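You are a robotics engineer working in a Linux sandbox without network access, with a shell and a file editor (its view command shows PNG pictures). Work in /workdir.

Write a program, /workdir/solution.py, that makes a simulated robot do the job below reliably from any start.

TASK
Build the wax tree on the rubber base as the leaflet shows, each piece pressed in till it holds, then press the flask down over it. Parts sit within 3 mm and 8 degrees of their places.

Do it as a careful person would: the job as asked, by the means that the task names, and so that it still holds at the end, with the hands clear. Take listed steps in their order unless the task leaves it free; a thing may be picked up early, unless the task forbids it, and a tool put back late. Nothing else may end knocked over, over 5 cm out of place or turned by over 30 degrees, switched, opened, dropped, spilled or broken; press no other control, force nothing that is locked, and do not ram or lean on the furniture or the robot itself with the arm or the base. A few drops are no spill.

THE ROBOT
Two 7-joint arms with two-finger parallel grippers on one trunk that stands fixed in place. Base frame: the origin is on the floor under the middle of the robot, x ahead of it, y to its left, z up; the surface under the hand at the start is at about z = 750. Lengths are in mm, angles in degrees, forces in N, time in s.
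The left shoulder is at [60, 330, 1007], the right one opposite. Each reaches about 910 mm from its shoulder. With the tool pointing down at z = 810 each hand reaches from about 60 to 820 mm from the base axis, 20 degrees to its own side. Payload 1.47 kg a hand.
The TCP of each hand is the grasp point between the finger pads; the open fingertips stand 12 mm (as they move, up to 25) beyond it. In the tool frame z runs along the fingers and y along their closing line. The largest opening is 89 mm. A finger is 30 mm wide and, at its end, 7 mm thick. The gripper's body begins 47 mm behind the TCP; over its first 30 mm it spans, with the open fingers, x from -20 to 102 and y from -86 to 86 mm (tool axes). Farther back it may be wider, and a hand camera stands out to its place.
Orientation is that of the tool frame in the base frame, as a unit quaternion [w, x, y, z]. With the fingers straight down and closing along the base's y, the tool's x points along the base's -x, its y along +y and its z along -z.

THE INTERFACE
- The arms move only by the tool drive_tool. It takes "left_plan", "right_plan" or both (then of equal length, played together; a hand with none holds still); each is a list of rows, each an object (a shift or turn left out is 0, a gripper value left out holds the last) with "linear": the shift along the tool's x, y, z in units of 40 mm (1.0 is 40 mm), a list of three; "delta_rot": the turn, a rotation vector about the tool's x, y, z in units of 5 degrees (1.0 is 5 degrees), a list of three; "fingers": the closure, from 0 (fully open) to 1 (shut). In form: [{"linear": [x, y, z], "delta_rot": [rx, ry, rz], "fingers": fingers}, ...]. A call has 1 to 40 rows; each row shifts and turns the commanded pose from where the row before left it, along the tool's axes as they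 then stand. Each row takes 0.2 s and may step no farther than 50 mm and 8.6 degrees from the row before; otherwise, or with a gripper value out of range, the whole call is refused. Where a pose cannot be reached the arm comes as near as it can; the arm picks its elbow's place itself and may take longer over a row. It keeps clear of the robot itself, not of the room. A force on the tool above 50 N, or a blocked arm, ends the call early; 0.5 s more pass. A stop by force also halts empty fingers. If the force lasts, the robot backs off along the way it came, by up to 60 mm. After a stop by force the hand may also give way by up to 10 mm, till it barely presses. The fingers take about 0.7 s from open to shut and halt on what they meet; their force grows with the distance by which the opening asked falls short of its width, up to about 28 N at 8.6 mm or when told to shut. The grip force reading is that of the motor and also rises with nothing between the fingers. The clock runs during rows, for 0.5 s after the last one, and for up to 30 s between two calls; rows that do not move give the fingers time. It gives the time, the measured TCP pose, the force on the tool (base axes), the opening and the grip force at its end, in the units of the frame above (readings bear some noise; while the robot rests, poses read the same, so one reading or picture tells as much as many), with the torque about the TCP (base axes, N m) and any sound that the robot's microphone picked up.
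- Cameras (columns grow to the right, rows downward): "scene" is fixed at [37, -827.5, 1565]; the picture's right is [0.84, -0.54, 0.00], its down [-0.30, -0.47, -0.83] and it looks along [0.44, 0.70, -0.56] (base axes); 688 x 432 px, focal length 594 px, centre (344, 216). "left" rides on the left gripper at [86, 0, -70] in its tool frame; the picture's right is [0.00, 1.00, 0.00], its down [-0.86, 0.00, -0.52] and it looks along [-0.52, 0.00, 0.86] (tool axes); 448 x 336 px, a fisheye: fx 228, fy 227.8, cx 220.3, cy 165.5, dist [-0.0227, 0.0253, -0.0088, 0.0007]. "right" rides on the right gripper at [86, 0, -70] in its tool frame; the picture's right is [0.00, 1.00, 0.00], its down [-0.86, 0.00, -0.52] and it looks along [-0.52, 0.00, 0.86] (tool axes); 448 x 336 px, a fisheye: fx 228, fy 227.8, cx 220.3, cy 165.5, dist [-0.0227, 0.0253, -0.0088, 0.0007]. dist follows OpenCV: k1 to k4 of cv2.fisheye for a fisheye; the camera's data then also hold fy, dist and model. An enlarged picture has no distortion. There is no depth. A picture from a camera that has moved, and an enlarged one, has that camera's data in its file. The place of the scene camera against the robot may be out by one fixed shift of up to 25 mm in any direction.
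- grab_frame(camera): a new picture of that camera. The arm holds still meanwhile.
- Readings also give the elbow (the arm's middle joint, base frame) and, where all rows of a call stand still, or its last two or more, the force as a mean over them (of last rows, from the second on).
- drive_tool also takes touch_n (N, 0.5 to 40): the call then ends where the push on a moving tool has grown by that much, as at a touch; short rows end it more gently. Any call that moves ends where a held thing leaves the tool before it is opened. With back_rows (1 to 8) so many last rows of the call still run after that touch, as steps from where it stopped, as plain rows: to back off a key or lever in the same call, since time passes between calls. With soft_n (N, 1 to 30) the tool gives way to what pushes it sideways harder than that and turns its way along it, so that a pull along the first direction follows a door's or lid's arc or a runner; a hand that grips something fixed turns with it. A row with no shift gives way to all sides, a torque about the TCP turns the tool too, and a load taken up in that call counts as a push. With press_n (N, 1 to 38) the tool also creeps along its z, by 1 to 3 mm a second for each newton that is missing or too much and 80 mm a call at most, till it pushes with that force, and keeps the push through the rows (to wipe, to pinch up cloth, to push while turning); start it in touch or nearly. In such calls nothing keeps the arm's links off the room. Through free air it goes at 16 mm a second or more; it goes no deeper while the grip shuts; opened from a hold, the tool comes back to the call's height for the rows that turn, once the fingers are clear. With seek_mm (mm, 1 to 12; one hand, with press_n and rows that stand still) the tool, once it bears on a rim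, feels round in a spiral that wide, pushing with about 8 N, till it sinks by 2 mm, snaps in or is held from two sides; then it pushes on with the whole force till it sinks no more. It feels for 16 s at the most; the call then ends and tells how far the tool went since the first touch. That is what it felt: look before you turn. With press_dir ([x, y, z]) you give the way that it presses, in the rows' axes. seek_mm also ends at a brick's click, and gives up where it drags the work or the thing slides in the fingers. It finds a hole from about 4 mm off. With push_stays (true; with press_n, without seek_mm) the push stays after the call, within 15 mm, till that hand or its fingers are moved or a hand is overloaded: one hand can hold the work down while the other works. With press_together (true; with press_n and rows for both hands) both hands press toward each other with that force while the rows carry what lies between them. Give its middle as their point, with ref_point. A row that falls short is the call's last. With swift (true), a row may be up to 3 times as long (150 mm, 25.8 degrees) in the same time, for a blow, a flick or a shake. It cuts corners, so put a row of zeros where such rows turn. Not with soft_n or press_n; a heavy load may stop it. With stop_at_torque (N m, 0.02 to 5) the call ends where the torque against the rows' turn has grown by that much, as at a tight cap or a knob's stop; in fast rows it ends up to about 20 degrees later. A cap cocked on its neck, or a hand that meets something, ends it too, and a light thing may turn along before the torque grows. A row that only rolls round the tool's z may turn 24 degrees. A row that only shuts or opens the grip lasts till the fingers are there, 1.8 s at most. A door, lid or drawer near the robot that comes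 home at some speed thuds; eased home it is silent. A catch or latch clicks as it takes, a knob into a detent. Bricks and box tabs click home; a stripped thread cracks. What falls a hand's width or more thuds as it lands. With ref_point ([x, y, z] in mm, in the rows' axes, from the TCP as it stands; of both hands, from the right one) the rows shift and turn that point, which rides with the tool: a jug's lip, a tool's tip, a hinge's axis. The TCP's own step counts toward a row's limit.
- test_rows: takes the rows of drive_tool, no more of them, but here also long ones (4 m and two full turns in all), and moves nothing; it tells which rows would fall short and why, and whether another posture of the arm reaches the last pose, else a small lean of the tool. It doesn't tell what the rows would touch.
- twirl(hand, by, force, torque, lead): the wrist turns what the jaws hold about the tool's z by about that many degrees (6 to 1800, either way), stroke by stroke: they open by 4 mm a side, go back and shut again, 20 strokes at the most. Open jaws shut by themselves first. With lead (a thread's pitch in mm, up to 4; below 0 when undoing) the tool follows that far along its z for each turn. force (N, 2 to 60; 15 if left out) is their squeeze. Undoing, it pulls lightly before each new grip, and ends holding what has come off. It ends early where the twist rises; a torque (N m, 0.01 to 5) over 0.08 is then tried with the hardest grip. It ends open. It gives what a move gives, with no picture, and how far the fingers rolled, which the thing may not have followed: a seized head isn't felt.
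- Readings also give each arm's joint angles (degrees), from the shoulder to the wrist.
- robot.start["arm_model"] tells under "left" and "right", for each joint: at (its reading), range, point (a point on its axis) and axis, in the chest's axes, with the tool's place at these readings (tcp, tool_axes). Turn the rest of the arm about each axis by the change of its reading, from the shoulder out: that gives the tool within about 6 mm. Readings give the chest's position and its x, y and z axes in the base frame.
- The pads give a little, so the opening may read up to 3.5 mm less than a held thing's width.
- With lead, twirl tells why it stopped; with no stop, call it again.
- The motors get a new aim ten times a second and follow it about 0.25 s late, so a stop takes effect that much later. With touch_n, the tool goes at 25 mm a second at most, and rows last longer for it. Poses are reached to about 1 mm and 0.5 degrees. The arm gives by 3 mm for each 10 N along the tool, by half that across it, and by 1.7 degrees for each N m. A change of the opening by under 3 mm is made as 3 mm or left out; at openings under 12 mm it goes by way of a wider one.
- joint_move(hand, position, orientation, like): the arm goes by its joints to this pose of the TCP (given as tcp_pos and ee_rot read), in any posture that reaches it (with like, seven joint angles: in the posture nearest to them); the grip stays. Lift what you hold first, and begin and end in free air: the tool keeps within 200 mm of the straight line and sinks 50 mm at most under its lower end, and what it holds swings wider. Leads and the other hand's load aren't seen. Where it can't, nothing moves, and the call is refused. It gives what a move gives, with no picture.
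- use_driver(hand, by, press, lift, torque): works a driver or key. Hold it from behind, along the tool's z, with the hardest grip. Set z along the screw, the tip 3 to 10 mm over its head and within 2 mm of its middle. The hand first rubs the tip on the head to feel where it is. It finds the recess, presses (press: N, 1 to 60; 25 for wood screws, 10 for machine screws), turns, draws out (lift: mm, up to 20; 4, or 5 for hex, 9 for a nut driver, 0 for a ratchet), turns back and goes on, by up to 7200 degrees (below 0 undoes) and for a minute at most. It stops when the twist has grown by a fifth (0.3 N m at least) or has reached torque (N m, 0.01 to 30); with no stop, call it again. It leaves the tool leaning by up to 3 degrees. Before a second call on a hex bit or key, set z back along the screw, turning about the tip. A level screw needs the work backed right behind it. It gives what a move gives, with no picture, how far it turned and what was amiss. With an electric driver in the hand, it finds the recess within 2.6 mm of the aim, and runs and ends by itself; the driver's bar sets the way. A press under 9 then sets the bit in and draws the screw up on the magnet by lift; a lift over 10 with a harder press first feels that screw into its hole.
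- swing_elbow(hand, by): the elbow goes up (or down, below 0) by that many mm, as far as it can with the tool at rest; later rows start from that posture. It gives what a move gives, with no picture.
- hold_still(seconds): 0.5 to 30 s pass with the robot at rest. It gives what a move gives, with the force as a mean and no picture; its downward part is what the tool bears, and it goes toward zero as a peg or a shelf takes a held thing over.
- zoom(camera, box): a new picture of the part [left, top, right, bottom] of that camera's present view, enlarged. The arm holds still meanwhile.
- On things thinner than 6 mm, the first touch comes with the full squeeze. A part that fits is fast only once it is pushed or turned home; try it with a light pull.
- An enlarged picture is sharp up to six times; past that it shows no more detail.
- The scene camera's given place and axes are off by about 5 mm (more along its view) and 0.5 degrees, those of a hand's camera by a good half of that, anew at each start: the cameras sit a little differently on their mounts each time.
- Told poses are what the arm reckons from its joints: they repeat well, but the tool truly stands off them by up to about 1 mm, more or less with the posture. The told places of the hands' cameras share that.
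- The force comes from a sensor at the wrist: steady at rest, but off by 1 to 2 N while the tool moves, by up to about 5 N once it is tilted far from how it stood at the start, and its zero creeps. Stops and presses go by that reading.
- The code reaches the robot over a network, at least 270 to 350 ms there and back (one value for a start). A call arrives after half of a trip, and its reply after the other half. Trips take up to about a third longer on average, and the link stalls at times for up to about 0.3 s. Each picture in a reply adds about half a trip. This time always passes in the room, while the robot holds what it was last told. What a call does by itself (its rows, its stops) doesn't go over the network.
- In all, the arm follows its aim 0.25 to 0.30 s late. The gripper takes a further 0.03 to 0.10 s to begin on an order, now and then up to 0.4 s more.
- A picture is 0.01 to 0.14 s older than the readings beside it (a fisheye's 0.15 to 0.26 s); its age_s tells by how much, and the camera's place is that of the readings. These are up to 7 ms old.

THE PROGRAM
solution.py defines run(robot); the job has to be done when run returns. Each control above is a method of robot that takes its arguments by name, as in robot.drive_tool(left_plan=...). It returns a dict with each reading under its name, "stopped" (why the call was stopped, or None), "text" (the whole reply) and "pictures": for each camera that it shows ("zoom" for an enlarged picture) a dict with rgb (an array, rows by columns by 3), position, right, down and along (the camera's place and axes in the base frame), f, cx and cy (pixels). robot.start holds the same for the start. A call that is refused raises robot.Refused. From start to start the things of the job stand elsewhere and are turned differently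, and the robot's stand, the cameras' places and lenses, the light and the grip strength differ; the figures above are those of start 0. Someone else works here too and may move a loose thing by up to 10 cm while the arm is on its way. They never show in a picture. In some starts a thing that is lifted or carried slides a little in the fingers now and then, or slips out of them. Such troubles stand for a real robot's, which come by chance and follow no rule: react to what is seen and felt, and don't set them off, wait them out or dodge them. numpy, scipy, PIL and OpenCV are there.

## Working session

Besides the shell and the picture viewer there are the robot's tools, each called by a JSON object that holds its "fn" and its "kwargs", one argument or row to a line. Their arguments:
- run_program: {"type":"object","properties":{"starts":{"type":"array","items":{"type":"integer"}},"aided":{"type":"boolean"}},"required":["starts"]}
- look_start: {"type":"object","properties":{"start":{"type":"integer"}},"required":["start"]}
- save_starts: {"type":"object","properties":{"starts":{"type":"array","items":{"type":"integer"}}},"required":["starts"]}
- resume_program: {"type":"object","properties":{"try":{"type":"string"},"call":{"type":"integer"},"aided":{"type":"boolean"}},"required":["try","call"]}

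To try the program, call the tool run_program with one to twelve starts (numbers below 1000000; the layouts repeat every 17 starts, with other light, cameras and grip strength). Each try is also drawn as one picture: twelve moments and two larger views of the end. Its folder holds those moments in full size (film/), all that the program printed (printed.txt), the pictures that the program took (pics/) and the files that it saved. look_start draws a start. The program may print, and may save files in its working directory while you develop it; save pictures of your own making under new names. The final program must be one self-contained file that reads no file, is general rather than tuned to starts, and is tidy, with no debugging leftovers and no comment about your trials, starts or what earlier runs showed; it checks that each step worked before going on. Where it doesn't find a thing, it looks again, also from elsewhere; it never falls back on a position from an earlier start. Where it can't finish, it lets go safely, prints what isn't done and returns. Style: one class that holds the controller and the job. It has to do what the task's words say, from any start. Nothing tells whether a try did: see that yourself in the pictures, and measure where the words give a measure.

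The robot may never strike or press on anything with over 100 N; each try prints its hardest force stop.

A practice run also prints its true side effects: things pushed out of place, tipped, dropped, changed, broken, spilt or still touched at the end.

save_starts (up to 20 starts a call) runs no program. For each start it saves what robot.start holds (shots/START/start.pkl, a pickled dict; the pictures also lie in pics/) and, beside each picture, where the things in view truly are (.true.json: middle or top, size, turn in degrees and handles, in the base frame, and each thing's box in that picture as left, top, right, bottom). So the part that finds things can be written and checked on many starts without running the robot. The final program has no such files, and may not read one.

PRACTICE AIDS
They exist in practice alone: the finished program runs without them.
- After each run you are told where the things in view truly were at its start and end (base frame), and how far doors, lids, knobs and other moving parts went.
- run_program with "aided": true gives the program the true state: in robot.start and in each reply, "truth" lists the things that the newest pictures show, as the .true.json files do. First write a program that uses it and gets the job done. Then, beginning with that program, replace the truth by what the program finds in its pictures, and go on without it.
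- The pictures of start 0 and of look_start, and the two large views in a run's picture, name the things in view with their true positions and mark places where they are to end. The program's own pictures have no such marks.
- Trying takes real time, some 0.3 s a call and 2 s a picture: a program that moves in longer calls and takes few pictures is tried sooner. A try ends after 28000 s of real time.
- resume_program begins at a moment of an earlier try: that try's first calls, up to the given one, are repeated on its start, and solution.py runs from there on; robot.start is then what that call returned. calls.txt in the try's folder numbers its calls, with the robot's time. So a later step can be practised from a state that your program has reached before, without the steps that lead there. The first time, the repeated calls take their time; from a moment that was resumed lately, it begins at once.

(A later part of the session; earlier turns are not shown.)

```bash
cd /workdir && cat src/a_geo.py src/b_shapes.py src/d_arm.py
```

```text
"""Builds the wax tree of the leaflet on its rubber base and presses the flask down over it."""
import itertools
from types import SimpleNamespace as Record

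import cv2
import numpy as np
from scipy.linalg import block_diag
from scipy.spatial import ConvexHull, cKDTree
from scipy.spatial.transform import Rotation

X, Y, Z = np.eye(3)


# ---------------------------------------------------------------- poses (4 x 4 matrices, mm)

def unit(vector):
    return np.asarray(vector, float) / np.linalg.norm(vector)


def frame(rotation=np.eye(3), origin=(0, 0, 0)):
    pose = np.eye(4)
    pose[:3, :3], pose[:3, 3] = rotation, origin
    return pose


def shift(vector):
    return frame(origin=vector)


def turn(axis, degrees):
    return frame(Rotation.from_rotvec(np.radians(degrees) * np.asarray(axis, float)).as_matrix())


def inverse(pose):
    return frame(pose[:3, :3].T, -pose[:3, :3].T @ pose[:3, 3])


def apply(pose, points):
    return np.asarray(points, float) @ pose[:3, :3].T + pose[:3, 3]


def difference(start, end):
    """The shift (mm) and rotation vector (degrees), in base axes, from one pose to another."""
    spin = Rotation.from_matrix(end[:3, :3] @ start[:3, :3].T).as_rotvec(degrees=True)
    return np.r_[end[:3, 3] - start[:3, 3], spin]


def nudged(pose, change):
    """The pose after a shift and a turn about its own origin, both in base axes."""
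    spin = Rotation.from_rotvec(change[3:], degrees=True).as_matrix()
    return frame(spin @ pose[:3, :3], pose[:3, 3] + change[:3])


def upright(pose, origin):
    """The pose without its tilt, at another origin."""
    return shift(origin) @ turn(Z, heading(pose[:3, 0]))


def between(low, high):
    """A pose straight over the low one, on the way up to the high one."""
    return shift(0.5 * (high[2, 3] - low[2, 3]) * Z) @ low


def heading(vector):
    return np.degrees(np.arctan2(vector[1], vector[0]))


def angle_between(first, second):
    return np.degrees(np.arccos(np.clip(unit(first) @ unit(second), -1, 1)))


def wrapped(degrees, period=360):
    return (degrees + period / 2) % period - period / 2


# ---------------------------------------------------------------- shapes (z up the axis; rings lie in y-z)

TABLE = 750.0
BOARD_HEIGHT = 14.0
RING_CENTRE = 23.7
RING_RADIUS = 10.2
CUP_CIRCLE = 27.0
CUP_HEIGHT = 14.5
PEG_DEPTH = 8.1
FLASK_RADIUS = 44.5
FLASK_LENGTH = 150.0
FLASK_ENDS = [np.eye(4), shift(FLASK_LENGTH * Z) @ turn(X, 180)]
FLASK_BAND = 22.0
FLASK_HOLES = 14
FLASK_HOLE_PITCH = 21.2
LEAFLET_WIDTH = 420.0
LEAFLET_LEAN = 20.0
LEAFLET_BOX = np.array([(-8, -215, -5), (5, 215, 310)])


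def lathed(profile, sides=20):
    """The corners of a solid of revolution with this (radius, height) profile."""
    angles = np.linspace(0, 2 * np.pi, sides, endpoint=False)
    return np.array([(r * np.cos(a), r * np.sin(a), z) for r, z in profile for a in angles])


def thinned(points, spacing):
    return points[np.unique(np.round(points / spacing), axis=0, return_index=True)[1]]


def lathed_skin(profile, spacing):
    """Points all over a surface of revolution."""
    rings = [spot for start, end in zip(profile, profile[1:])
             for spot in np.linspace(start, end, int(np.hypot(*np.subtract(end, start)) / spacing) + 2)]
    return np.vstack([lathed([spot], int(2 * np.pi * spot[0] / spacing) + 1) for spot in rings])


def solid(colour, pieces, skin=None, period=1):
    """A shape made of convex pieces, the same after each period of turn; a gripper has to keep clear of its skin."""
    ends = np.cumsum([len(piece) for piece in pieces])
    if skin is None:
        edges = np.vstack([piece[ConvexHull(piece).simplices[:, pair]] for piece in pieces for pair in ([0, 1], [1, 2], [2, 0])])
        skin = thinned(np.linspace(edges[:, 0], edges[:, 1], 20).reshape(-1, 3), 1.8)
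    return Record(colour=colour, points=np.vstack(pieces), skin=skin, period=period, middle=np.vstack(pieces)[:, 2].max() / 2 * Z,
                  pieces=[np.arange(end - len(piece), end) for end, piece in zip(ends, pieces)])


def sunk(shape, depth):
    """What shows of a shape whose lower end is in a hole."""
    return Record(**{**vars(shape), 'points': np.maximum(shape.points, [-np.inf, -np.inf, depth])})


def tier_shape(colour, shoulder, top):
    pieces = [lathed([(7.28, 0), (7.28, 12)]), lathed([(6.42, 12), (6.42, shoulder - 0.5), (5.9, shoulder)]), lathed(top)]
    cup = lathed([(4.67, 0), (4.67, CUP_HEIGHT)]) + CUP_CIRCLE * X
    arm = lathed([(2.63, 5), (2.63, CUP_CIRCLE - 2)], 10)[:, ::-1] + 2.9 * Z
    return solid(colour, pieces + [apply(turn(Z, 72 * k), piece) for k in range(5) for piece in (cup, arm)], period=72)


def ring_shape(colour, bore, sections, extras=()):
    """A ring on its peg; a section is its angle from the peg, half width, outer radius and bevel."""
    def section(angle):
        half, outer, bevel = (np.interp(abs(angle), *np.array(sections).T[[0, column]]) for column in (1, 2, 3))
        way = np.array([0, np.sin(np.radians(angle)), -np.cos(np.radians(angle))])
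        return [side * x * X + r * way + RING_CENTRE * Z
                for side in (1, -1) for x, r in ((half, bore), (half, outer - bevel), (0.4 * half, outer))]
    angles = np.linspace(-180, 180, 17 if len(sections) > 6 else 25)
    pieces = [np.array(section(start) + section(end)) for start, end in zip(angles, angles[1:])]
    return solid(colour, pieces + [lathed([(1.05, 0), (1.75, 0.8), (1.75, RING_CENTRE - 9.5)], 12), *extras], period=180)


def box_corners(low, high):
    return np.array([(x, y, z) for x in (low[0], high[0]) for y in (low[1], high[1]) for z in (low[2], high[2])], float)


SHAPES = {
    'base': solid('black', [lathed([(51.9, 0), (51.9, 21.2)], 48), lathed([(19, 6), (8, 24)])],
                  lathed_skin([(52, 0), (52, 21.2), (45, 21.2), (45, 6), (19, 6), (8, 24), (4, 24)], 3)),
    'stem': solid('red', [lathed([(2.75, 0), (3.9, 1), (3.9, 16.5)]),
                          lathed([(5.65, 16.5), (6.25, 17.1), (6.25, 29.4), (5.65, 30)]),
                          lathed([(3.9, 30), (3.9, 39), (2.75, 40)])]),
    'red tier': tier_shape('red', 46.4, [(3.93, 46.4), (3.93, 55.2), (3.1, 56)]),
    'yellow tier': tier_shape('yellow', 38, [(4.7, 38), (4.7, 46.2)]),
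    'band': ring_shape('green', 8.75, [(22.5 * k, 2.7, 10.8 if k % 2 else 10.0, 0.25) for k in range(9)]),
    'signet': ring_shape('blue', 8.55, [(0, 1.3, 10.2, 0.45), (90, 1.4, 10.2, 0.5), (120, 1.65, 10.3, 0.5),
                                        (150, 3.2, 11.45, 0.3), (180, 4.95, 10.85, 0.3)],
                         [box_corners((-1.8, -1.8, 34), (1.8, 1.8, 36.8))]),
    'dome': ring_shape('pink', 8.36, [(0, 1.6, 10.2, 0.3), (45, 1.7, 10.2, 0.3), (90, 2.2, 10.35, 0.5),
                                      (120, 3.3, 10.75, 0.5), (150, 5.4, 11.35, 1.1), (180, 6.0, 11.7, 1.1)]),
    'flask': solid('grey', [lathed([(FLASK_RADIUS, 0), (FLASK_RADIUS, FLASK_LENGTH)], 48)],
                   lathed_skin([(FLASK_RADIUS, 0), (FLASK_RADIUS, FLASK_LENGTH)], 5)),
}


# ---------------------------------------------------------------- gripper and arm

FULL_OPENING = 88.8
# The fingers go to smaller openings than this by way of a wider one.
LEAST_OPENING = 12.5
FINGER_HALF_WIDTH = 16.0
CAMERA = frame(np.c_[Y, unit([-0.8558, 0, -0.5174]), unit([-0.5174, 0, 0.8558])], (86.2, 0, -70))
HAND_BALLS = np.array([(0, 0, -260, 65), (0, 0, -190, 65), (0, 0, -120, 65), (88, 0, -85, 42),
                       (0, 45, -45, 40), (0, -45, -45, 40), (0, 40, 0, 25), (0, -40, 0, 25)])


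def fingertip(opening):
    """How far the fingertips stand beyond the TCP; they swing on 55 mm links."""
    return np.sqrt(55 ** 2 - (opening / 2 - 8.93) ** 2) - 30.04


def finger_shape(opening):
    """The two fingers' ends as a hand camera sees them."""
    tip, pieces = fingertip(opening), []
    for half, corner, short, inner, outer in ((15, 4, 0.7, 0.25, 1), (17.2, 4, 1.2, 1, 6.4), (9.4, 9.4, 7.2, 6.4, 13.4)):
        rim = [(half - corner + corner * np.cos(a), tip - short - corner + corner * np.sin(a))
               for a in np.linspace(0, np.pi / 2, 5)] + [(half, tip - 36)]
        slab = np.array([(side * x, opening / 2 + y, z) for side in (1, -1) for x, z in rim for y in (inner, outer)])
        pieces += [slab, slab * [1, -1, 1]]
    return solid('black', pieces, skin=np.zeros((0, 3)))


def gripper_boxes(opening):
    """Boxes (low, high) round the +y half of the hand, the finger first; the bulky ones have room to spare."""
    tip, gap = fingertip(opening), opening / 2
    return np.array([
        [(-FINGER_HALF_WIDTH, gap, tip - 48), (FINGER_HALF_WIDTH, gap + 6.5, tip)],
        [(-6, gap, tip - 48), (6, gap + 13.4, tip - 6.5)],
        [(-9.5, gap, tip - 48), (9.5, gap + 13.4, tip - 10)],
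        [(-20, gap, -55), (20, gap + 24, tip - 34)],
        [(-14, 0, -85), (14, gap + 52, -18)],
        [(-28, 0, -100), (30, 56, -42)],
        [(-66, 0, -135), (0, 26, -66)],
        [(-46, 0, -160), (46, 54, -80)],
        [(62, 0, -112), (116, 26, -52)],
        [(0, 0, -160), (95, 14, -90)],
        [(-58, 0, -305), (58, 58, -145)]], float)


def hand_screens(tool, opening, count=None):
    """The first so many of the hand's boxes, from the fingers back, as screens that hide what lies behind them."""
    boxes = gripper_boxes(opening)[:count]
    boxes[4, 0, 1], boxes[5, 1] = opening / 2, (20, 90, -47)
    boxes += np.array([[-0.7], [0.7]])
    return [(tool, np.minimum(*box * side), np.maximum(*box * side)) for box in boxes for side in ([1, 1, 1], [1, -1, 1])]


def clearance(tools, opening, points, most=15.0):
    """For each tool pose the least distance from the hand to the points; below zero where they meet."""
    boxes = gripper_boxes(opening)
    middles, halves = np.float32(boxes.mean(axis=1)), np.float32(boxes[:, 1] - boxes[:, 0]) / 2
    points = np.float32(points)
    least = np.full(len(tools), most)
    for index, tool in enumerate(np.float32(tools)):
        local = (points - tool[:3, 3]) @ tool[:3, :3]
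        local[:, 1] = np.abs(local[:, 1])
        near = (local[:, 2] < 25 + most) & (local[:, 1] < opening / 2 + 60 + most) & (np.abs(local[:, 0] - 25) < 91 + most)
        if near.any():
            beyond = np.abs(local[near, None] - middles) - halves
            distance = np.linalg.norm(np.maximum(beyond, 0), axis=2) + np.minimum(beyond.max(axis=2), 0)
            least[index] = min(most, distance.min())
    return least


def hand_corners(tools, opening, first=0):
    """The corners of the hand's boxes, from the given box on, for each tool pose."""
    corners = np.vstack([box_corners((low[0], -high[1], low[2]), high) for low, high in gripper_boxes(opening)[first:]])
    return corners @ tools[:, :3, :3].transpose(0, 2, 1) + tools[:, None, :3, 3]


def grip_pose(spot, closing, pointing, opening, depth, across=0.0):
    """The tool pose that has the spot between the pads: so deep behind the tips, so far off their middle."""
    pointing = unit(pointing - closing * (pointing @ closing))
    side = np.cross(closing, pointing)
    return frame(np.c_[side, closing, pointing], spot - across * side - (fingertip(opening) - depth) * pointing)


def gaze_pose(eye, azimuth, elevation):
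    """The tool pose that puts the hand's camera at a place, upright and looking down by the elevation."""
    return shift(eye) @ turn(Z, azimuth) @ turn(Y, elevation) @ frame(np.c_[-Y, -Z, X]) @ inverse(CAMERA)


def rows_through(poses, step):
    """The rows of a plan that leads along straight lines from the first pose through the others, so many mm at a time."""
    rows = []
    for pose, target in zip(poses, poses[1:]):
        change = difference(pose, target)
        count = int(max(np.linalg.norm(change[:3]) / step, np.linalg.norm(change[3:]) / 7)) + 1
        for done in range(count):
            along, about = (change / count).reshape(2, 3) @ nudged(pose, change * done / count)[:3, :3]
            rows.append({'linear': (along / 40).tolist(), 'delta_rot': (about / 5).tolist()})
    return rows


def read_arm(start, side):
    model = start['arm_model'][side]
    chest = frame(np.array(start['chest axes']).T, start['chest position'])
    axes = np.array(model['axis']) @ chest[:3, :3].T
    limits = np.array(model['range']) + [20, -20]
    limits[1], limits[3] = (-100, 100), (28, 172)
    return Record(zero=np.array(model['at']), limits=limits, points=apply(chest, model['point']),
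                  axes=axes / np.linalg.norm(axes, axis=1)[:, None],
                  tool=chest @ frame(Rotation.from_matrix(np.array(model['tool_axes']).T).as_matrix(), model['tcp']))


def arm_chain(arm, joints):
    """For rows of joint angles: a point on each joint's axis, the axes, and the tool's pose."""
    count = len(joints)
    rotation, origin = np.tile(np.eye(3), (count, 1, 1)), np.zeros((count, 3))
    points, axes = np.zeros((2, count, 7, 3))
    for k, angle in enumerate(np.radians(joints - arm.zero).T):
        points[:, k], axes[:, k] = rotation @ arm.points[k] + origin, rotation @ arm.axes[k]
        cross = np.cross(np.eye(3), arm.axes[k])
        rotation = rotation @ (np.eye(3) + np.sin(angle)[:, None, None] * cross
                               + (1 - np.cos(angle))[:, None, None] * (cross @ cross))
        origin = points[:, k] - rotation @ arm.points[k]
    tools = np.tile(np.eye(4), (count, 1, 1))
    tools[:, :3, :3], tools[:, :3, 3] = rotation @ arm.tool[:3, :3], rotation @ arm.tool[:3, 3] + origin
    return points, axes, tools


def arm_balls(arm, joints):
    """For rows of joint angles the middles of balls that enclose the arm and its hand, and their radii."""
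    points, _, tools = arm_chain(arm, joints)
    links = [np.linspace(points[:, start], points[:, end], 5, axis=1) for start, end in ((1, 3), (3, 4))]
    hand = HAND_BALLS[:, :3] @ tools[:, :3, :3].transpose(0, 2, 1) + tools[:, None, :3, 3]
    return np.concatenate([*links, hand], axis=1), np.r_[[75] * 10, HAND_BALLS[:, 3]]


def solve_arm(arm, tools, seeds, rounds=30):
    """Joint angles near the seeds for each tool pose, and whether they reach it.  The last joint may overrun."""
    joints = np.array(seeds, float)
    freedom = np.array([1, 1, 0.3, 1, 1, 1])
    for _ in range(rounds):
        points, axes, now = arm_chain(arm, joints)
        miss = np.c_[tools[:, :3, 3] - now[:, :3, 3], 250 * (tools[:, :3, 2] - now[:, :3, 2])]
        slope = np.concatenate([np.cross(axes, now[:, None, :3, 3] - points),
                                250 * np.cross(axes, now[:, None, :3, 2])], axis=2)[:, :6] * freedom[:, None]
        step = np.linalg.solve(slope @ slope.transpose(0, 2, 1) + 100 * np.eye(6), slope @ miss[..., None])[..., 0]
        step = np.degrees(step) * freedom
        joints[:, :6] += step * np.minimum(1, 20 / (np.abs(step).max(axis=1, keepdims=True) + 1e-9))
        joints[:, :6] = np.clip(joints[:, :6], *arm.limits[:6].T)
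    _, axes, now = arm_chain(arm, joints)
    have, want = now[:, :3, 0], tools[:, :3, 0]
    joints[:, 6] += np.degrees(np.arctan2(np.sum(np.cross(have, want) * axes[:, 6], axis=1), np.sum(have * want, axis=1)))
    return joints, np.linalg.norm(miss, axis=1) < 2


def ease(arm, joints, wall):
    """How comfortable postures are: about the degrees left to the nearest limit, less near the table, the wall or a shoulder."""
    points = arm_chain(arm, joints)[0]
    margin = np.minimum(joints - arm.limits[:, 0], arm.limits[:, 1] - joints).min(axis=1)
    elbow, wrist = points[:, 3], points[:, 5]
    own, other = (np.linalg.norm(wrist[:, :2] - arm.points[0, :2] * [1, side], axis=1) for side in (1, -1))
    room = np.min([elbow[:, 2] - 1050, wrist[:, 2] - TABLE - 95, wall - 135 - elbow[:, 1], wall - 95 - wrist[:, 1],
                   own - 150, other - 280], axis=0)
    return np.minimum(np.minimum(margin, room / 2), 25) - 0.02 * (np.abs(joints[:, 2]) + np.abs(joints[:, 4]))


def postures(arm, tools, wall):
    """The most comfortable elbow-up posture for each tool pose, and its ease (far below zero if out of reach)."""
    toward = tools[:, :3, 3] - 200 * tools[:, :3, 2] - arm.points[0]
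    bearing = np.sign(arm.axes[0, 2]) * np.degrees(np.arctan2(toward[:, 1], toward[:, 0]))
    starts = np.array([(-0.6 * swivel, 10, swivel, 110, roll, 40, 0) for swivel in (-45, 0, 45) for roll in (-70, 0, 70)])
    seeds = starts + bearing[:, None, None] * np.eye(7)[0]
    joints, reached = solve_arm(arm, np.repeat(tools, len(starts), axis=0), seeds.reshape(-1, 7))
    joints[:, 6] = wrapped(joints[:, 6])
    comfort = np.where(reached, ease(arm, joints, wall), -1000).reshape(len(tools), -1)
    return joints.reshape(len(tools), -1, 7)[np.arange(len(tools)), comfort.argmax(axis=1)], comfort.max(axis=1)
```

```bash
cd /workdir && cat src/c_vision.py src/c_vision2.py
```

```text
# ---------------------------------------------------------------- pictures

# Shares of red and blue in a colour, once the table is balanced to grey.
HUES = {'grey': (0.333, 0.333), 'wood': (0.415, 0.24), 'yellow': (0.50, 0.125), 'red': (0.58, 0.20),
        'green': (0.25, 0.26), 'blue': (0.20, 0.51), 'pink': (0.44, 0.32)}
# For edges, where sheen makes a colour pale: its angle about grey, the half width of that, and the least strength.
TINTS = {'red': (-20, 19, 0.06), 'pink': (-7, 22, 0.05), 'yellow': (-53, 14, 0.18), 'green': (-139, 45, 0.045), 'blue': (127, 45, 0.07)}
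COLOURS = [None, 'black', *HUES]


def make_view(picture, pose, balance):
    """An enlarged picture with its true camera pose, as hue and brightness."""
    rgb = cv2.GaussianBlur(picture['rgb'].astype(np.float32), (0, 0), 0.8) * np.float32(balance)
    total = rgb.sum(axis=2) + 24
    return Record(pose=pose, f=picture['f'], centre=np.array([picture['cx'], picture['cy']]) - 0.5,
                  hue=(rgb[..., ::2] + 8) / total[..., None], light=rgb.mean(axis=2),
                  size=rgb.shape[:2], screens=[], doubt=0.0, likeness={}, rgb=picture['rgb'])


def likeness(view, colour):
    """For each pixel how much it is of that colour, from 0 to 1."""
    if colour not in view.likeness:
        if colour == 'black':
            share = 0.5 + 4 * (0.5 - view.light / np.percentile(view.light, 85))
            share = np.minimum(share, 2 * likeness(view, 'grey') + 0.2)
        else:
            own, share = np.float32(HUES[colour]), 1
            for other in (np.float32(hue) for name, hue in HUES.items() if name != colour):
                way = (own - other) / np.sum((own - other) ** 2)
                share = np.minimum(share, 2 * (view.hue @ way - other @ way) - 0.5)
        view.likeness[colour] = np.clip(share, 0, 1).astype(np.float32)
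    return view.likeness[colour]


def tinted(view, colour, places):
    """How much the picture has a tint of that colour at these places; it falls by about 1 across a clear edge."""
    if colour == 'black':
        return -1.2 * np.log(sample(view.light, places) + 10)
    angle, width, least = TINTS[colour]
    tint = (sample(view.hue, places) - 1 / 3) @ np.array([1, 1j]) * np.exp(-1j * np.radians(angle))
    return np.clip(0.5 + np.minimum((tint.real - least) / 0.05, (width - np.abs(np.angle(tint, deg=True))) / 10), 0, 1)


def project(view, points):
    """Pixel places and depths of points."""
    local = (points - view.pose[:3, 3]) @ view.pose[:3, :3]
    depth = np.maximum(local[..., 2], 1)
    return view.f * local[..., :2] / depth[..., None] + view.centre, depth


def sight(view, pixels):
    """Directions in which pixels are seen."""
    flat = (np.asarray(pixels, float) - view.centre) / view.f
    return np.concatenate([flat, np.ones_like(flat[..., :1])], axis=-1) @ view.pose[:3, :3].T


def at_height(view, pixels, height):
    """Where the lines of sight through pixels meet a level plane."""
    ray = sight(view, pixels)
    return view.pose[:3, 3] + ray * (height - view.pose[2, 3]) / np.minimum(ray[..., 2:], -1e-3)


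def sample(image, pixels, nearest=False):
    places = np.float32(pixels).reshape(len(pixels), -1, 2)
    values = cv2.remap(image, places, None, cv2.INTER_NEAREST if nearest else cv2.INTER_LINEAR,
                       borderMode=cv2.BORDER_REPLICATE)
    return values.reshape(pixels.shape[:-1] + image.shape[2:])


def in_picture(view, pixels, margin=0):
    return np.all((pixels >= margin) & (pixels < np.array(view.size[::-1]) - 1 - margin), axis=-1)


def screened(view, points):
    """Which points are hidden by one of the view's screens: boxes such as the fingers."""
    hidden = np.zeros(len(points), bool)
    for pose, low, high in view.screens:
        eye = apply(inverse(pose), view.pose[:3, 3])
        ray = apply(inverse(pose), points) - eye + 1e-9
        ends = np.stack([(low - eye) / ray, (high - eye) / ray])
        enter, leave = ends.min(axis=0).max(axis=1), ends.max(axis=0).min(axis=1)
        hidden |= (enter < leave) & (enter < 1) & (leave > 0)
    return hidden


def paint(view, placed):
    """Draws (shape, pose) pairs far to near, the flask over all: a picture of their numbers from 1, and each piece's hull."""
    hulls = []
    for number, (shape, pose) in enumerate(placed):
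        pixels, depth = project(view, apply(pose, shape.points))
        pixels = np.float32(np.clip(pixels, -5000, 5000))
        for piece in shape.pieces:
            corners = piece[cv2.convexHull(pixels[piece], returnPoints=False)[:, 0]]
            hulls.append((depth[piece].mean() * (shape.colour != 'grey'), number, corners, pixels[corners]))
    numbers = np.zeros(view.size, np.uint8)
    for _, number, _, pixels in sorted(hulls, key=lambda hull: -hull[0]):
        cv2.fillConvexPoly(numbers, np.int32(np.round(pixels * 16)), number + 1, shift=4)
    return numbers, hulls


def outlines(view, placed):
    """For each placed shape the points of its outline that should show, and the outward normals."""
    numbers, hulls = paint(view, placed)
    colours = np.array([0] + [COLOURS.index(shape.colour) for shape, _ in placed])
    found = []
    for number, (shape, pose) in enumerate(placed):
        own = [hull for hull in hulls if hull[1] == number]
        first = np.concatenate([hull[2] for hull in own])
        second = np.concatenate([np.roll(hull[2], -1) for hull in own])
        start = np.concatenate([hull[3] for hull in own])
        edge = np.concatenate([np.roll(hull[3], -1, axis=0) for hull in own]) - start
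        length = np.linalg.norm(edge, axis=1) + 1e-6
        run = np.cumsum(length)
        along = np.arange(1, run[-1], 3.0)
        which = np.searchsorted(run, along)
        part = 1 - ((run[which] - along) / length[which])[:, None]
        pixels = start[which] + part * edge[which]
        normal = (edge[:, ::-1] * [1, -1] / length[:, None])[which]
        keep = np.flatnonzero(in_picture(view, pixels, 5))
        if len(keep):
            probes = pixels[keep, None] + np.array([-1.5, 1.6, 3, 4.5])[:, None] * normal[keep, None]
            probes = sample(numbers, probes, nearest=True)
            keep = keep[(probes[:, 0] == number + 1) & np.all(colours[probes[:, 1:]] != colours[number + 1], axis=1)]
        ends = first[which[keep]], second[which[keep]]
        points = apply(pose, shape.points[ends[0]] * (1 - part[keep]) + shape.points[ends[1]] * part[keep])
        shown = ~screened(view, points)
        found.append((points[shown], normal[keep][shown]))
    return found


def find_edges(view, colour, pixels, normals, reach):
    """How far along each normal the colour ends, in pixels, and whether it does so within reach."""
    steps = np.arange(-reach - 4, reach + 5)
    places = pixels[:, None] + steps[:, None] * normals[:, None]
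    share = tinted(view, colour, places)
    drop = (share[:, 1:-7] + share[:, 2:-6] + share[:, 3:-5] - share[:, 5:-3] - share[:, 6:-2] - share[:, 7:-1]) / 3
    best = np.argmax(drop * (1 - 0.5 * np.abs(steps[4:-4]) / reach), axis=1)
    rows = np.arange(len(best))
    window = places[rows[:, None], best[:, None] + np.arange(1, 8)]
    tone = sample(view.light, window)[..., None] if colour == 'black' else sample(view.hue, window)
    contrast = tone[:, :1] - tone[:, -1:]
    inside = np.sum((tone - tone[:, -1:]) * contrast, axis=2) / (np.sum(contrast ** 2, axis=2) + 1e-9)
    offset = steps[4:-4][best] - 3.5 + np.clip(inside, 0, 1).sum(axis=1)
    return offset, (drop[rows, best] > 0.4) & in_picture(view, window[:, 3], 3)


def body(parts, pose, doubt, axes=np.eye(3)):
    """A rigid group of (shape, pose in the group); doubt is the spread of its pose, in mm and degrees along the axes."""
    return Record(parts=parts, pose=pose, doubt=np.broadcast_to(np.array(doubt, float), 6), axes=axes, match=0.0, count=0)


def narrowing(reach):
    """Ever smaller reaches for a fit, from about this one on."""
    return [step for step in (12, 8, 5, 3, 2, 1.2, 0.7, 0.5) if step <= max(reach, 1.2)]


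def fit(bodies, views, reaches=(3, 2, 1.2, 0.7, 0.5)):
    """Moves the bodies, and the views whose place is in doubt, till the outlines lie on the pictures' edges.

    Each round looks for edges within its reach (mm).  A body's match is the share of its outline that agrees, in all
    or in a view that shows enough of it; its support is how many points agree, less some for those that don't.
    """
    movers = bodies + views
    believed = [mover.pose for mover in movers]
    doubt = np.concatenate([one.doubt for one in bodies] + [[view.doubt] * 3 + [0] * 3 for view in views]) + 1e-4
    axes = block_diag(*[one.axes for one in bodies for _ in range(2)], np.eye(6 * len(views)))
    trust = axes @ np.diag(doubt ** -2) @ axes.T
    owners = [index for index, one in enumerate(bodies) for _ in one.parts]
    for reach in reaches:
        placed = [(shape, one.pose @ pose) for one in bodies for shape, pose in one.parts]
        slopes, gaps, spans, whose, counts = [np.zeros((0, len(doubt)))], [[]], [[]], [[]], np.zeros((len(bodies), len(views)))
        for column, view in enumerate(views, len(bodies)):
            for index, (shape, _), (points, normals) in zip(owners, placed, outlines(view, placed)):
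                if not len(points) or shape.colour == 'grey':
                    continue
                pixels, depth = project(view, points)
                scale = depth.mean() / view.f
                offset, seen = find_edges(view, shape.colour, pixels, normals, int(np.clip(reach / scale, 3, 40)))
                slant = np.sum(normals * (pixels - view.centre), axis=1) / view.f
                push = np.c_[normals, -slant] @ view.pose[:3, :3].T
                slope = np.zeros((len(points), len(doubt)))
                slope[:, 6 * index:6 * index + 3] = push
                slope[:, 6 * index + 3:6 * index + 6] = np.radians(np.cross(points - bodies[index].pose[:3, 3], push))
                slope[:, 6 * column:6 * column + 3] = -push
                slopes.append(slope[seen])
                gaps.append((offset * depth / view.f)[seen])
                spans.append(np.full(seen.sum(), max(0.25, 1.5 * scale)))
                whose.append(np.full(seen.sum(), index * len(views) + column - len(bodies)))
                counts[index, column - len(bodies)] += len(points)
        slopes, gaps, spans, whose = map(np.concatenate, (slopes, gaps, spans, whose))
        drift = np.concatenate([difference(then, mover.pose) for then, mover in zip(believed, movers)])
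        change = np.zeros(len(doubt))
        for tighten in (0.6, 0.4, 0.25, 0.2):
            weight = (1 + ((gaps - slopes @ change) / np.maximum(spans, tighten * reach)) ** 2) ** -2 / (2 * spans) ** 2
            change = np.linalg.solve((slopes.T * weight) @ slopes + trust, (slopes.T * weight) @ gaps - trust @ drift)
        for mover, step in zip(movers, change.reshape(-1, 6)):
            mover.pose = nudged(mover.pose, step)
    agreeing = np.bincount(np.int32(whose), np.abs(gaps - slopes @ change) < 1.5 * spans, counts.size).reshape(counts.shape)
    for one, agrees, count in zip(bodies, agreeing, counts):
        one.count, one.match = count.sum(), min(agrees.sum() / max(count.sum(), 1), *(agrees + 20) / (count + 20))
        one.support = agrees.sum() - 0.5 * (count - agrees).sum()
        shape, pose = one.parts[0]
        if shape.colour == 'grey':
            field = edge_field(views[0])
            flask = max((fit_flask(views[0], field, one.pose @ pose, part * one.doubt, one.pose[:3, 3], one.axes) for part in (1, 0.3)),
                        key=lambda flask: flask.match)
            one.pose, one.match, one.support = flask.pose @ inverse(pose), 1.4 * flask.match, flask.match - 0.33


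# ---------------------------------------------------------------- finding things

# How each kind of thing can lie: its tilt, the height of what it rests on, and its roll.
RESTING = {'stem': [(90, 0, 0)], 'signet': [(85, 0, 0), (68, 0, 90)], 'dome': [(82, 0, 0), (68, 0, 90)],
           'band': [(0, 5, 0), (88, 0, 0), (68, 0, 90)],
           'red tier': [(0, 0, 0), (0, BOARD_HEIGHT, 0), (-110, 0, 0)],
           'yellow tier': [(0, 0, 0), (0, BOARD_HEIGHT, 0), (-114, 0, 0)]}


def pixel_grid(view, spacing=1):
    rows, columns = np.mgrid[:view.size[0]:spacing, :view.size[1]:spacing]
    return np.dstack([columns, rows]) + (spacing - 1) / 2


def screen_off(view, screens):
    """Adds screens to a view, and notes which of its pixels are still free of them."""
    view.screens = view.screens + screens
    spots = at_height(view, pixel_grid(view, 4), TABLE + 10)
    hidden = screened(view, spots.reshape(-1, 3)).reshape(spots.shape[:2])
    view.free = cv2.resize(np.uint8(hidden), view.size[::-1], interpolation=cv2.INTER_NEAREST) == 0


def middle(thing):
    return apply(thing.pose, thing.shape.middle)


def laid(kind, spot, yaw, tilt, support=0, roll=0):
    """The pose of a thing that rests with its middle over a spot."""
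    pose = turn(Z, yaw) @ turn(Y, tilt) @ turn(Z, roll)
    shape = SHAPES[kind]
    return shift([*(spot - apply(pose, shape.middle))[:2], TABLE + support - apply(pose, shape.points)[:, 2].min()]) @ pose


def thing_at(kind, pose, doubt):
    showing = sunk(SHAPES[kind], PEG_DEPTH) if kind == 'band' and pose[2, 2] > 0.7 else SHAPES[kind]
    return Record(kind=kind, shape=SHAPES[kind], score=0.0, seat=None, **vars(body([(showing, np.eye(4))], pose, doubt)))


def patches(view, colour):
    """The patches of a colour that have the size of a part, as masks."""
    scale = project(view, at_height(view, np.array(view.size[::-1]) / 2, TABLE))[1] / view.f
    share = likeness(view, colour) * view.free
    coloured = share > {'blue': 0.15, 'yellow': 0.2}.get(colour, 0.4)
    gap = 12 if colour == 'yellow' else 4
    count, labels = cv2.connectedComponents(cv2.dilate(np.uint8(coloured), np.ones((int(gap / scale) + 1,) * 2)))
    masks = (coloured & (labels == label) for label in range(1, count))
    return [mask for mask in masks if 25 < mask.sum() * scale ** 2 < 3000 and share[mask].max() > 0.6
            and mask[2:-2, 2:-2].sum() == mask.sum()]


def recognise(view, colour, patch):
    """The thing of that colour whose silhouette best explains a patch of the picture, with its score."""
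    def centre(mask):
        moments = cv2.moments(np.uint8(mask), True)
        return np.array([moments['m10'], moments['m01']]) / max(moments['m00'], 1)

    def overlap(mask):
        return np.count_nonzero(mask & patch) / np.count_nonzero((mask & view.free) | patch)

    seen, things = centre(patch), []
    for kind, way in ((kind, way) for kind in RESTING if SHAPES[kind].colour == colour for way in RESTING[kind]):
        shape, guesses = SHAPES[kind], []
        height = apply(laid(kind, np.zeros(3), 0, *way), shape.middle)[2]
        spot = at_height(view, seen, height)
        for yaw in np.arange(0, 360 if way[0] else shape.period, 15):
            pose = laid(kind, spot, yaw, *way)
            mask, slide = paint(view, [(shape, pose)])[0] > 0, 0
            for _ in range(3):
                step = np.int32(np.round(seen - centre(mask & view.free)))
                mask, slide = np.roll(mask, step, axis=(1, 0)), slide + step
            guesses.append((overlap(mask), shift(at_height(view, seen + slide, height) - spot) @ pose))
        lean = 15 if 'tier' in kind else 4
        for share, pose in sorted(guesses, key=lambda guess: -guess[0])[:3]:
            thing = thing_at(kind, pose, (5, 5, lean / 3, lean, lean, 15))
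            if share > 0.2:
                fit([thing], [view], (5, 4, 3, 2, 1.2))
                thing.score = overlap(paint(view, [(shape, thing.pose)])[0] > 0) * (0.5 + 0.5 * thing.match)
            things.append(thing)
    return max(things, key=lambda thing: thing.score)


def edge_field(view):
    """For each pixel how much darker it is than its surroundings, and its edge's strength along a doubled angle."""
    tone = np.dstack([np.log(view.light + 20), 4 * view.hue])
    across, down = (cv2.Sobel(tone, cv2.CV_32F, *order, scale=1 / 8) for order in ((1, 0), (0, 1)))
    strength = (across ** 2 + down ** 2).sum(axis=2) + 0.02 ** 2
    dark = np.clip(cv2.GaussianBlur(tone[..., 0], (0, 0), view.f / 40) - tone[..., 0], -0.1, 0.3) / 0.2
    field = np.dstack([dark, (across ** 2 - down ** 2).sum(axis=2) / strength, 2 * (across * down).sum(axis=2) / strength])
    return np.float32(field * view.free[..., None])


def flask_scores(view, field, poses):
    """How well each pose of the flask fits: by the edges along its rims and sides, and by its rows of holes."""
    eye = np.einsum('nij,ni->nj', poses[:, :3, :3], view.pose[:3, 3] - poses[:, :3, 3])
    bearing = np.arctan2(eye[:, 1], eye[:, 0])[:, None]
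    spread = np.arccos(FLASK_RADIUS / np.maximum(np.hypot(eye[:, 0], eye[:, 1]), FLASK_RADIUS))[:, None]

    def pixels(angle, height):
        local = np.stack(np.broadcast_arrays(FLASK_RADIUS * np.cos(angle), FLASK_RADIUS * np.sin(angle), height), axis=-1)
        return project(view, local @ poses[:, :3, :3].transpose(0, 2, 1) + poses[:, None, :3, 3])[0]

    def values(places):
        return sample(field, places) * in_picture(view, places)[..., None]

    def edge(line):
        way = np.diff(line, axis=1) @ np.array([1, 1j])
        return -np.mean(values((line[:, 1:] + line[:, :-1]) / 2)[..., 1:] @ np.array([1, -1j]) * np.exp(2j * np.angle(way)), axis=1).real

    near = bearing + spread * np.linspace(-0.95, 0.95, 30)
    far = bearing + np.pi + (np.pi - spread) * np.linspace(-0.95, 0.95, 40)
    facing = sum(edge(pixels(bearing + side * spread, np.linspace(0, FLASK_LENGTH, 25))) for side in (1, -1))
    inside = 0
    for end, band, opens in ((0, FLASK_BAND, eye[:, 2] < 0), (FLASK_LENGTH, FLASK_LENGTH - FLASK_BAND, eye[:, 2] > FLASK_LENGTH)):
        facing += edge(pixels(near, end)) + 0.5 * edge(pixels(near, band))
        inside += opens * edge(pixels(far, end))
    round_about = bearing + 0.7 * spread * np.linspace(-1, 1, 30)
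    dark = sum(values(pixels(round_about, FLASK_LENGTH / 2 + row * FLASK_HOLE_PITCH))[..., 0] for row in range(-2, 3))
    holes = np.abs(np.mean((dark - dark.mean(axis=1, keepdims=True)) * np.exp(1j * FLASK_HOLES * round_about), axis=1))
    return (np.minimum(spread[:, 0], 1) * facing + inside) / 5, holes / 2


def fit_flask(view, field, pose, doubt, pivot=None, axes=np.eye(3)):
    """Narrows a cloud of poses, spread by doubt about a pivot or the flask's middle, down to the one that fits best."""
    doubt = np.add(doubt, 1e-4)
    random, mean, spread = np.random.default_rng(0), np.zeros(6), np.diag(doubt ** 2)
    centre = apply(pose, SHAPES['flask'].middle)
    pivot, scale = centre if pivot is None else pivot, project(view, centre)[1] / view.f
    for _ in range(9):
        changes = random.multivariate_normal(mean, spread, 300)
        spins = Rotation.from_rotvec(changes[:, 3:] @ axes.T, degrees=True).as_matrix()
        poses = np.tile(pose, (len(changes), 1, 1))
        poses[:, :3, :3], poses[:, :3, 3] = spins @ pose[:3, :3], pivot + changes[:, :3] @ axes.T + spins @ (pose[:3, 3] - pivot)
        blurred = cv2.GaussianBlur(field, (0, 0), np.clip(0.15 * np.sqrt(np.trace(spread)) / scale, 1, 6))
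        edges, holes = flask_scores(view, blurred, poses)
        best = np.argsort(0.002 * np.sum((changes / doubt) ** 2, axis=1) - edges - holes)[:25]
        spread, mean = np.cov(changes[best].T) + 0.1 * spread, changes[best].mean(axis=0)
    flask = thing_at('flask', poses[best[0]], doubt)
    flask.match, flask.score = edges[best[0]], edges[best[0]] * holes[best[0]] ** 0.25
    return flask


def find_flask(view):
    """The flask: lying where grey specks are thickest in the picture, or standing where it fits best."""
    field = edge_field(view)
    scale = (view.pose[2, 3] - TABLE - 70) / view.f
    spots = at_height(view, pixel_grid(view), TABLE + FLASK_LENGTH / 2)
    over_table = np.all((spots > MAP[0, 0] + 100 * X) & (spots < MAP[-1, -1] + 100 * Z), axis=2)
    smooth = cv2.GaussianBlur(field[..., 0], (0, 0), 2.5 / scale)
    bends = [cv2.Sobel(smooth, cv2.CV_32F, *order) for order in ((2, 0), (0, 2), (1, 1))]
    specks = np.maximum(-(bends[0] + bends[1]) - np.hypot(bends[0] - bends[1], 2 * bends[2]), 0)
    specks = cv2.GaussianBlur(specks * cv2.erode(likeness(view, 'grey'), np.ones((5, 5))), (0, 0), 25 / scale) * over_table
    spot = spots.reshape(-1, 3)[specks.argmax()]
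    spot = spot + 25 * unit(spot - view.pose[:3, 3])
    best = max((fit_flask(view, field, laid('flask', spot, yaw, 90), (10, 10, 0, 0, 0, 10)) for yaw in range(0, 180, 30)),
               key=lambda flask: flask.score)
    flasks = [fit_flask(view, field, best.pose @ shift(row * FLASK_HOLE_PITCH * Z), best.doubt / 3) for row in (-1, 0, 1)]
    standing = np.array([shift([x, y, TABLE]) for x, y, _ in [spot, *spots[::6, ::6][over_table[::6, ::6]]]])
    edges, holes = flask_scores(view, cv2.GaussianBlur(field, (0, 0), 2.5), standing)
    for _ in range(4):
        pose = standing[np.argmax(edges * holes ** 0.25)]
        edges[np.linalg.norm((standing - pose)[:, :3, 3], axis=1) < 30] = 0
        flasks.append(fit_flask(view, field, pose, (6, 6, 0, 0, 0, 0)))
    return max(flasks, key=lambda flask: flask.score)


def brightness_steps(views, spots, way):
    """How much brighter the table plane looks just beyond each spot than just before it."""
    total, count = 0, 0
    for view in views:
        before, beyond = (project(view, spots + reach * way)[0] for reach in (-4, 5))
        shown = np.prod([in_picture(view, pixels) * sample(np.float32(view.free), pixels) for pixels in (before, beyond)], axis=0)
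        total += shown * np.clip(np.log((sample(view.light, beyond) + 5) / (sample(view.light, before) + 5)), -0.3, 0.3)
        count += shown
    return total / np.maximum(count, 1)


def find_leaflet(views):
    """The pose of the middle of the leaflet's lower edge, x pointing into it; None where it doesn't show."""
    best, found = 0.08, None
    depths, sides = np.arange(520, 1000, 3.0), np.arange(-500, 800, 5.0)
    for yaw in range(-30, 31, 2):
        spots = apply(turn(Z, yaw), np.dstack(np.broadcast_arrays(depths[:, None], sides, TABLE)))
        steps = cv2.blur(np.float32(brightness_steps(views, spots, turn(Z, yaw)[:3, 0])), (int(LEAFLET_WIDTH / 5), 1),
                         borderType=cv2.BORDER_CONSTANT)
        if steps.max() > best:
            best, found = steps.max(), shift(spots.reshape(-1, 3)[steps.argmax()]) @ turn(Z, yaw)
    return found


def find_wall(views):
    """The y of the table's left edge, where the wall stands, or of as much of the table as shows."""
    sides = np.arange(440, 640, 2.0)
    spots = np.dstack(np.broadcast_arrays(np.arange(500, 880, 5.0), sides[:, None], TABLE))
    steps = np.percentile(brightness_steps(views, spots, Y), 25, axis=1)
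    return sides[steps.argmax()] - 4 if steps.max() > 0.08 else sides[-1]


MAP_CELL = 3.0
MAP = np.dstack(np.broadcast_arrays(np.arange(200, 950, MAP_CELL)[:, None], np.arange(-450, 680, MAP_CELL), TABLE + BOARD_HEIGHT))


def find_base(view):
    """The base, where a black disc of its size shows best on the table."""
    pixels = project(view, MAP)[0]
    shown = in_picture(view, pixels) * sample(np.float32(view.free), pixels)
    black = shown * sample(likeness(view, 'black'), pixels)
    radius = MAP_CELL * np.hypot(*np.mgrid[-24:25, -24:25])
    inside, around = (np.float32(zone / zone.sum()) for zone in (radius < 50, (radius > 58) & (radius < 72)))
    disc = cv2.filter2D(black, -1, inside) - cv2.filter2D(black + 0.7 * (1 - shown), -1, around)
    base = thing_at('base', shift(MAP.reshape(-1, 3)[disc.argmax()] - BOARD_HEIGHT * Z), (5, 5, 0.3, 0.1, 0.1, 0))
    fit([base], [view], (8, 5, 3, 2, 1.2))
    base.score = disc.max() * base.match
    return base


def wood_in(view):
    """For each cell of the map how much a board shows there, and whether the cell is in view."""
    top, foot = project(view, MAP)[0], project(view, MAP - BOARD_HEIGHT * Z)[0]
    shown = in_picture(view, top) * in_picture(view, foot) * sample(np.float32(view.free), top) > 0.9
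    return shown * np.minimum(sample(likeness(view, 'wood'), top), sample(likeness(view, 'wood'), foot)), shown


def board_cells(wood):
    """The cells of the map that the boards cover, filled in where things stand on them."""
    solid_wood = cv2.morphologyEx(np.uint8(wood > 0.35), cv2.MORPH_OPEN, np.ones((5, 5)))
    cells = np.zeros(wood.shape, np.uint8)
    for contour in cv2.findContours(solid_wood, cv2.RETR_EXTERNAL, cv2.CHAIN_APPROX_SIMPLE)[0]:
        if cv2.contourArea(contour) * MAP_CELL ** 2 > 1500:
            cv2.fillConvexPoly(cells, cv2.convexHull(contour), 1)
    return cells > 0
```

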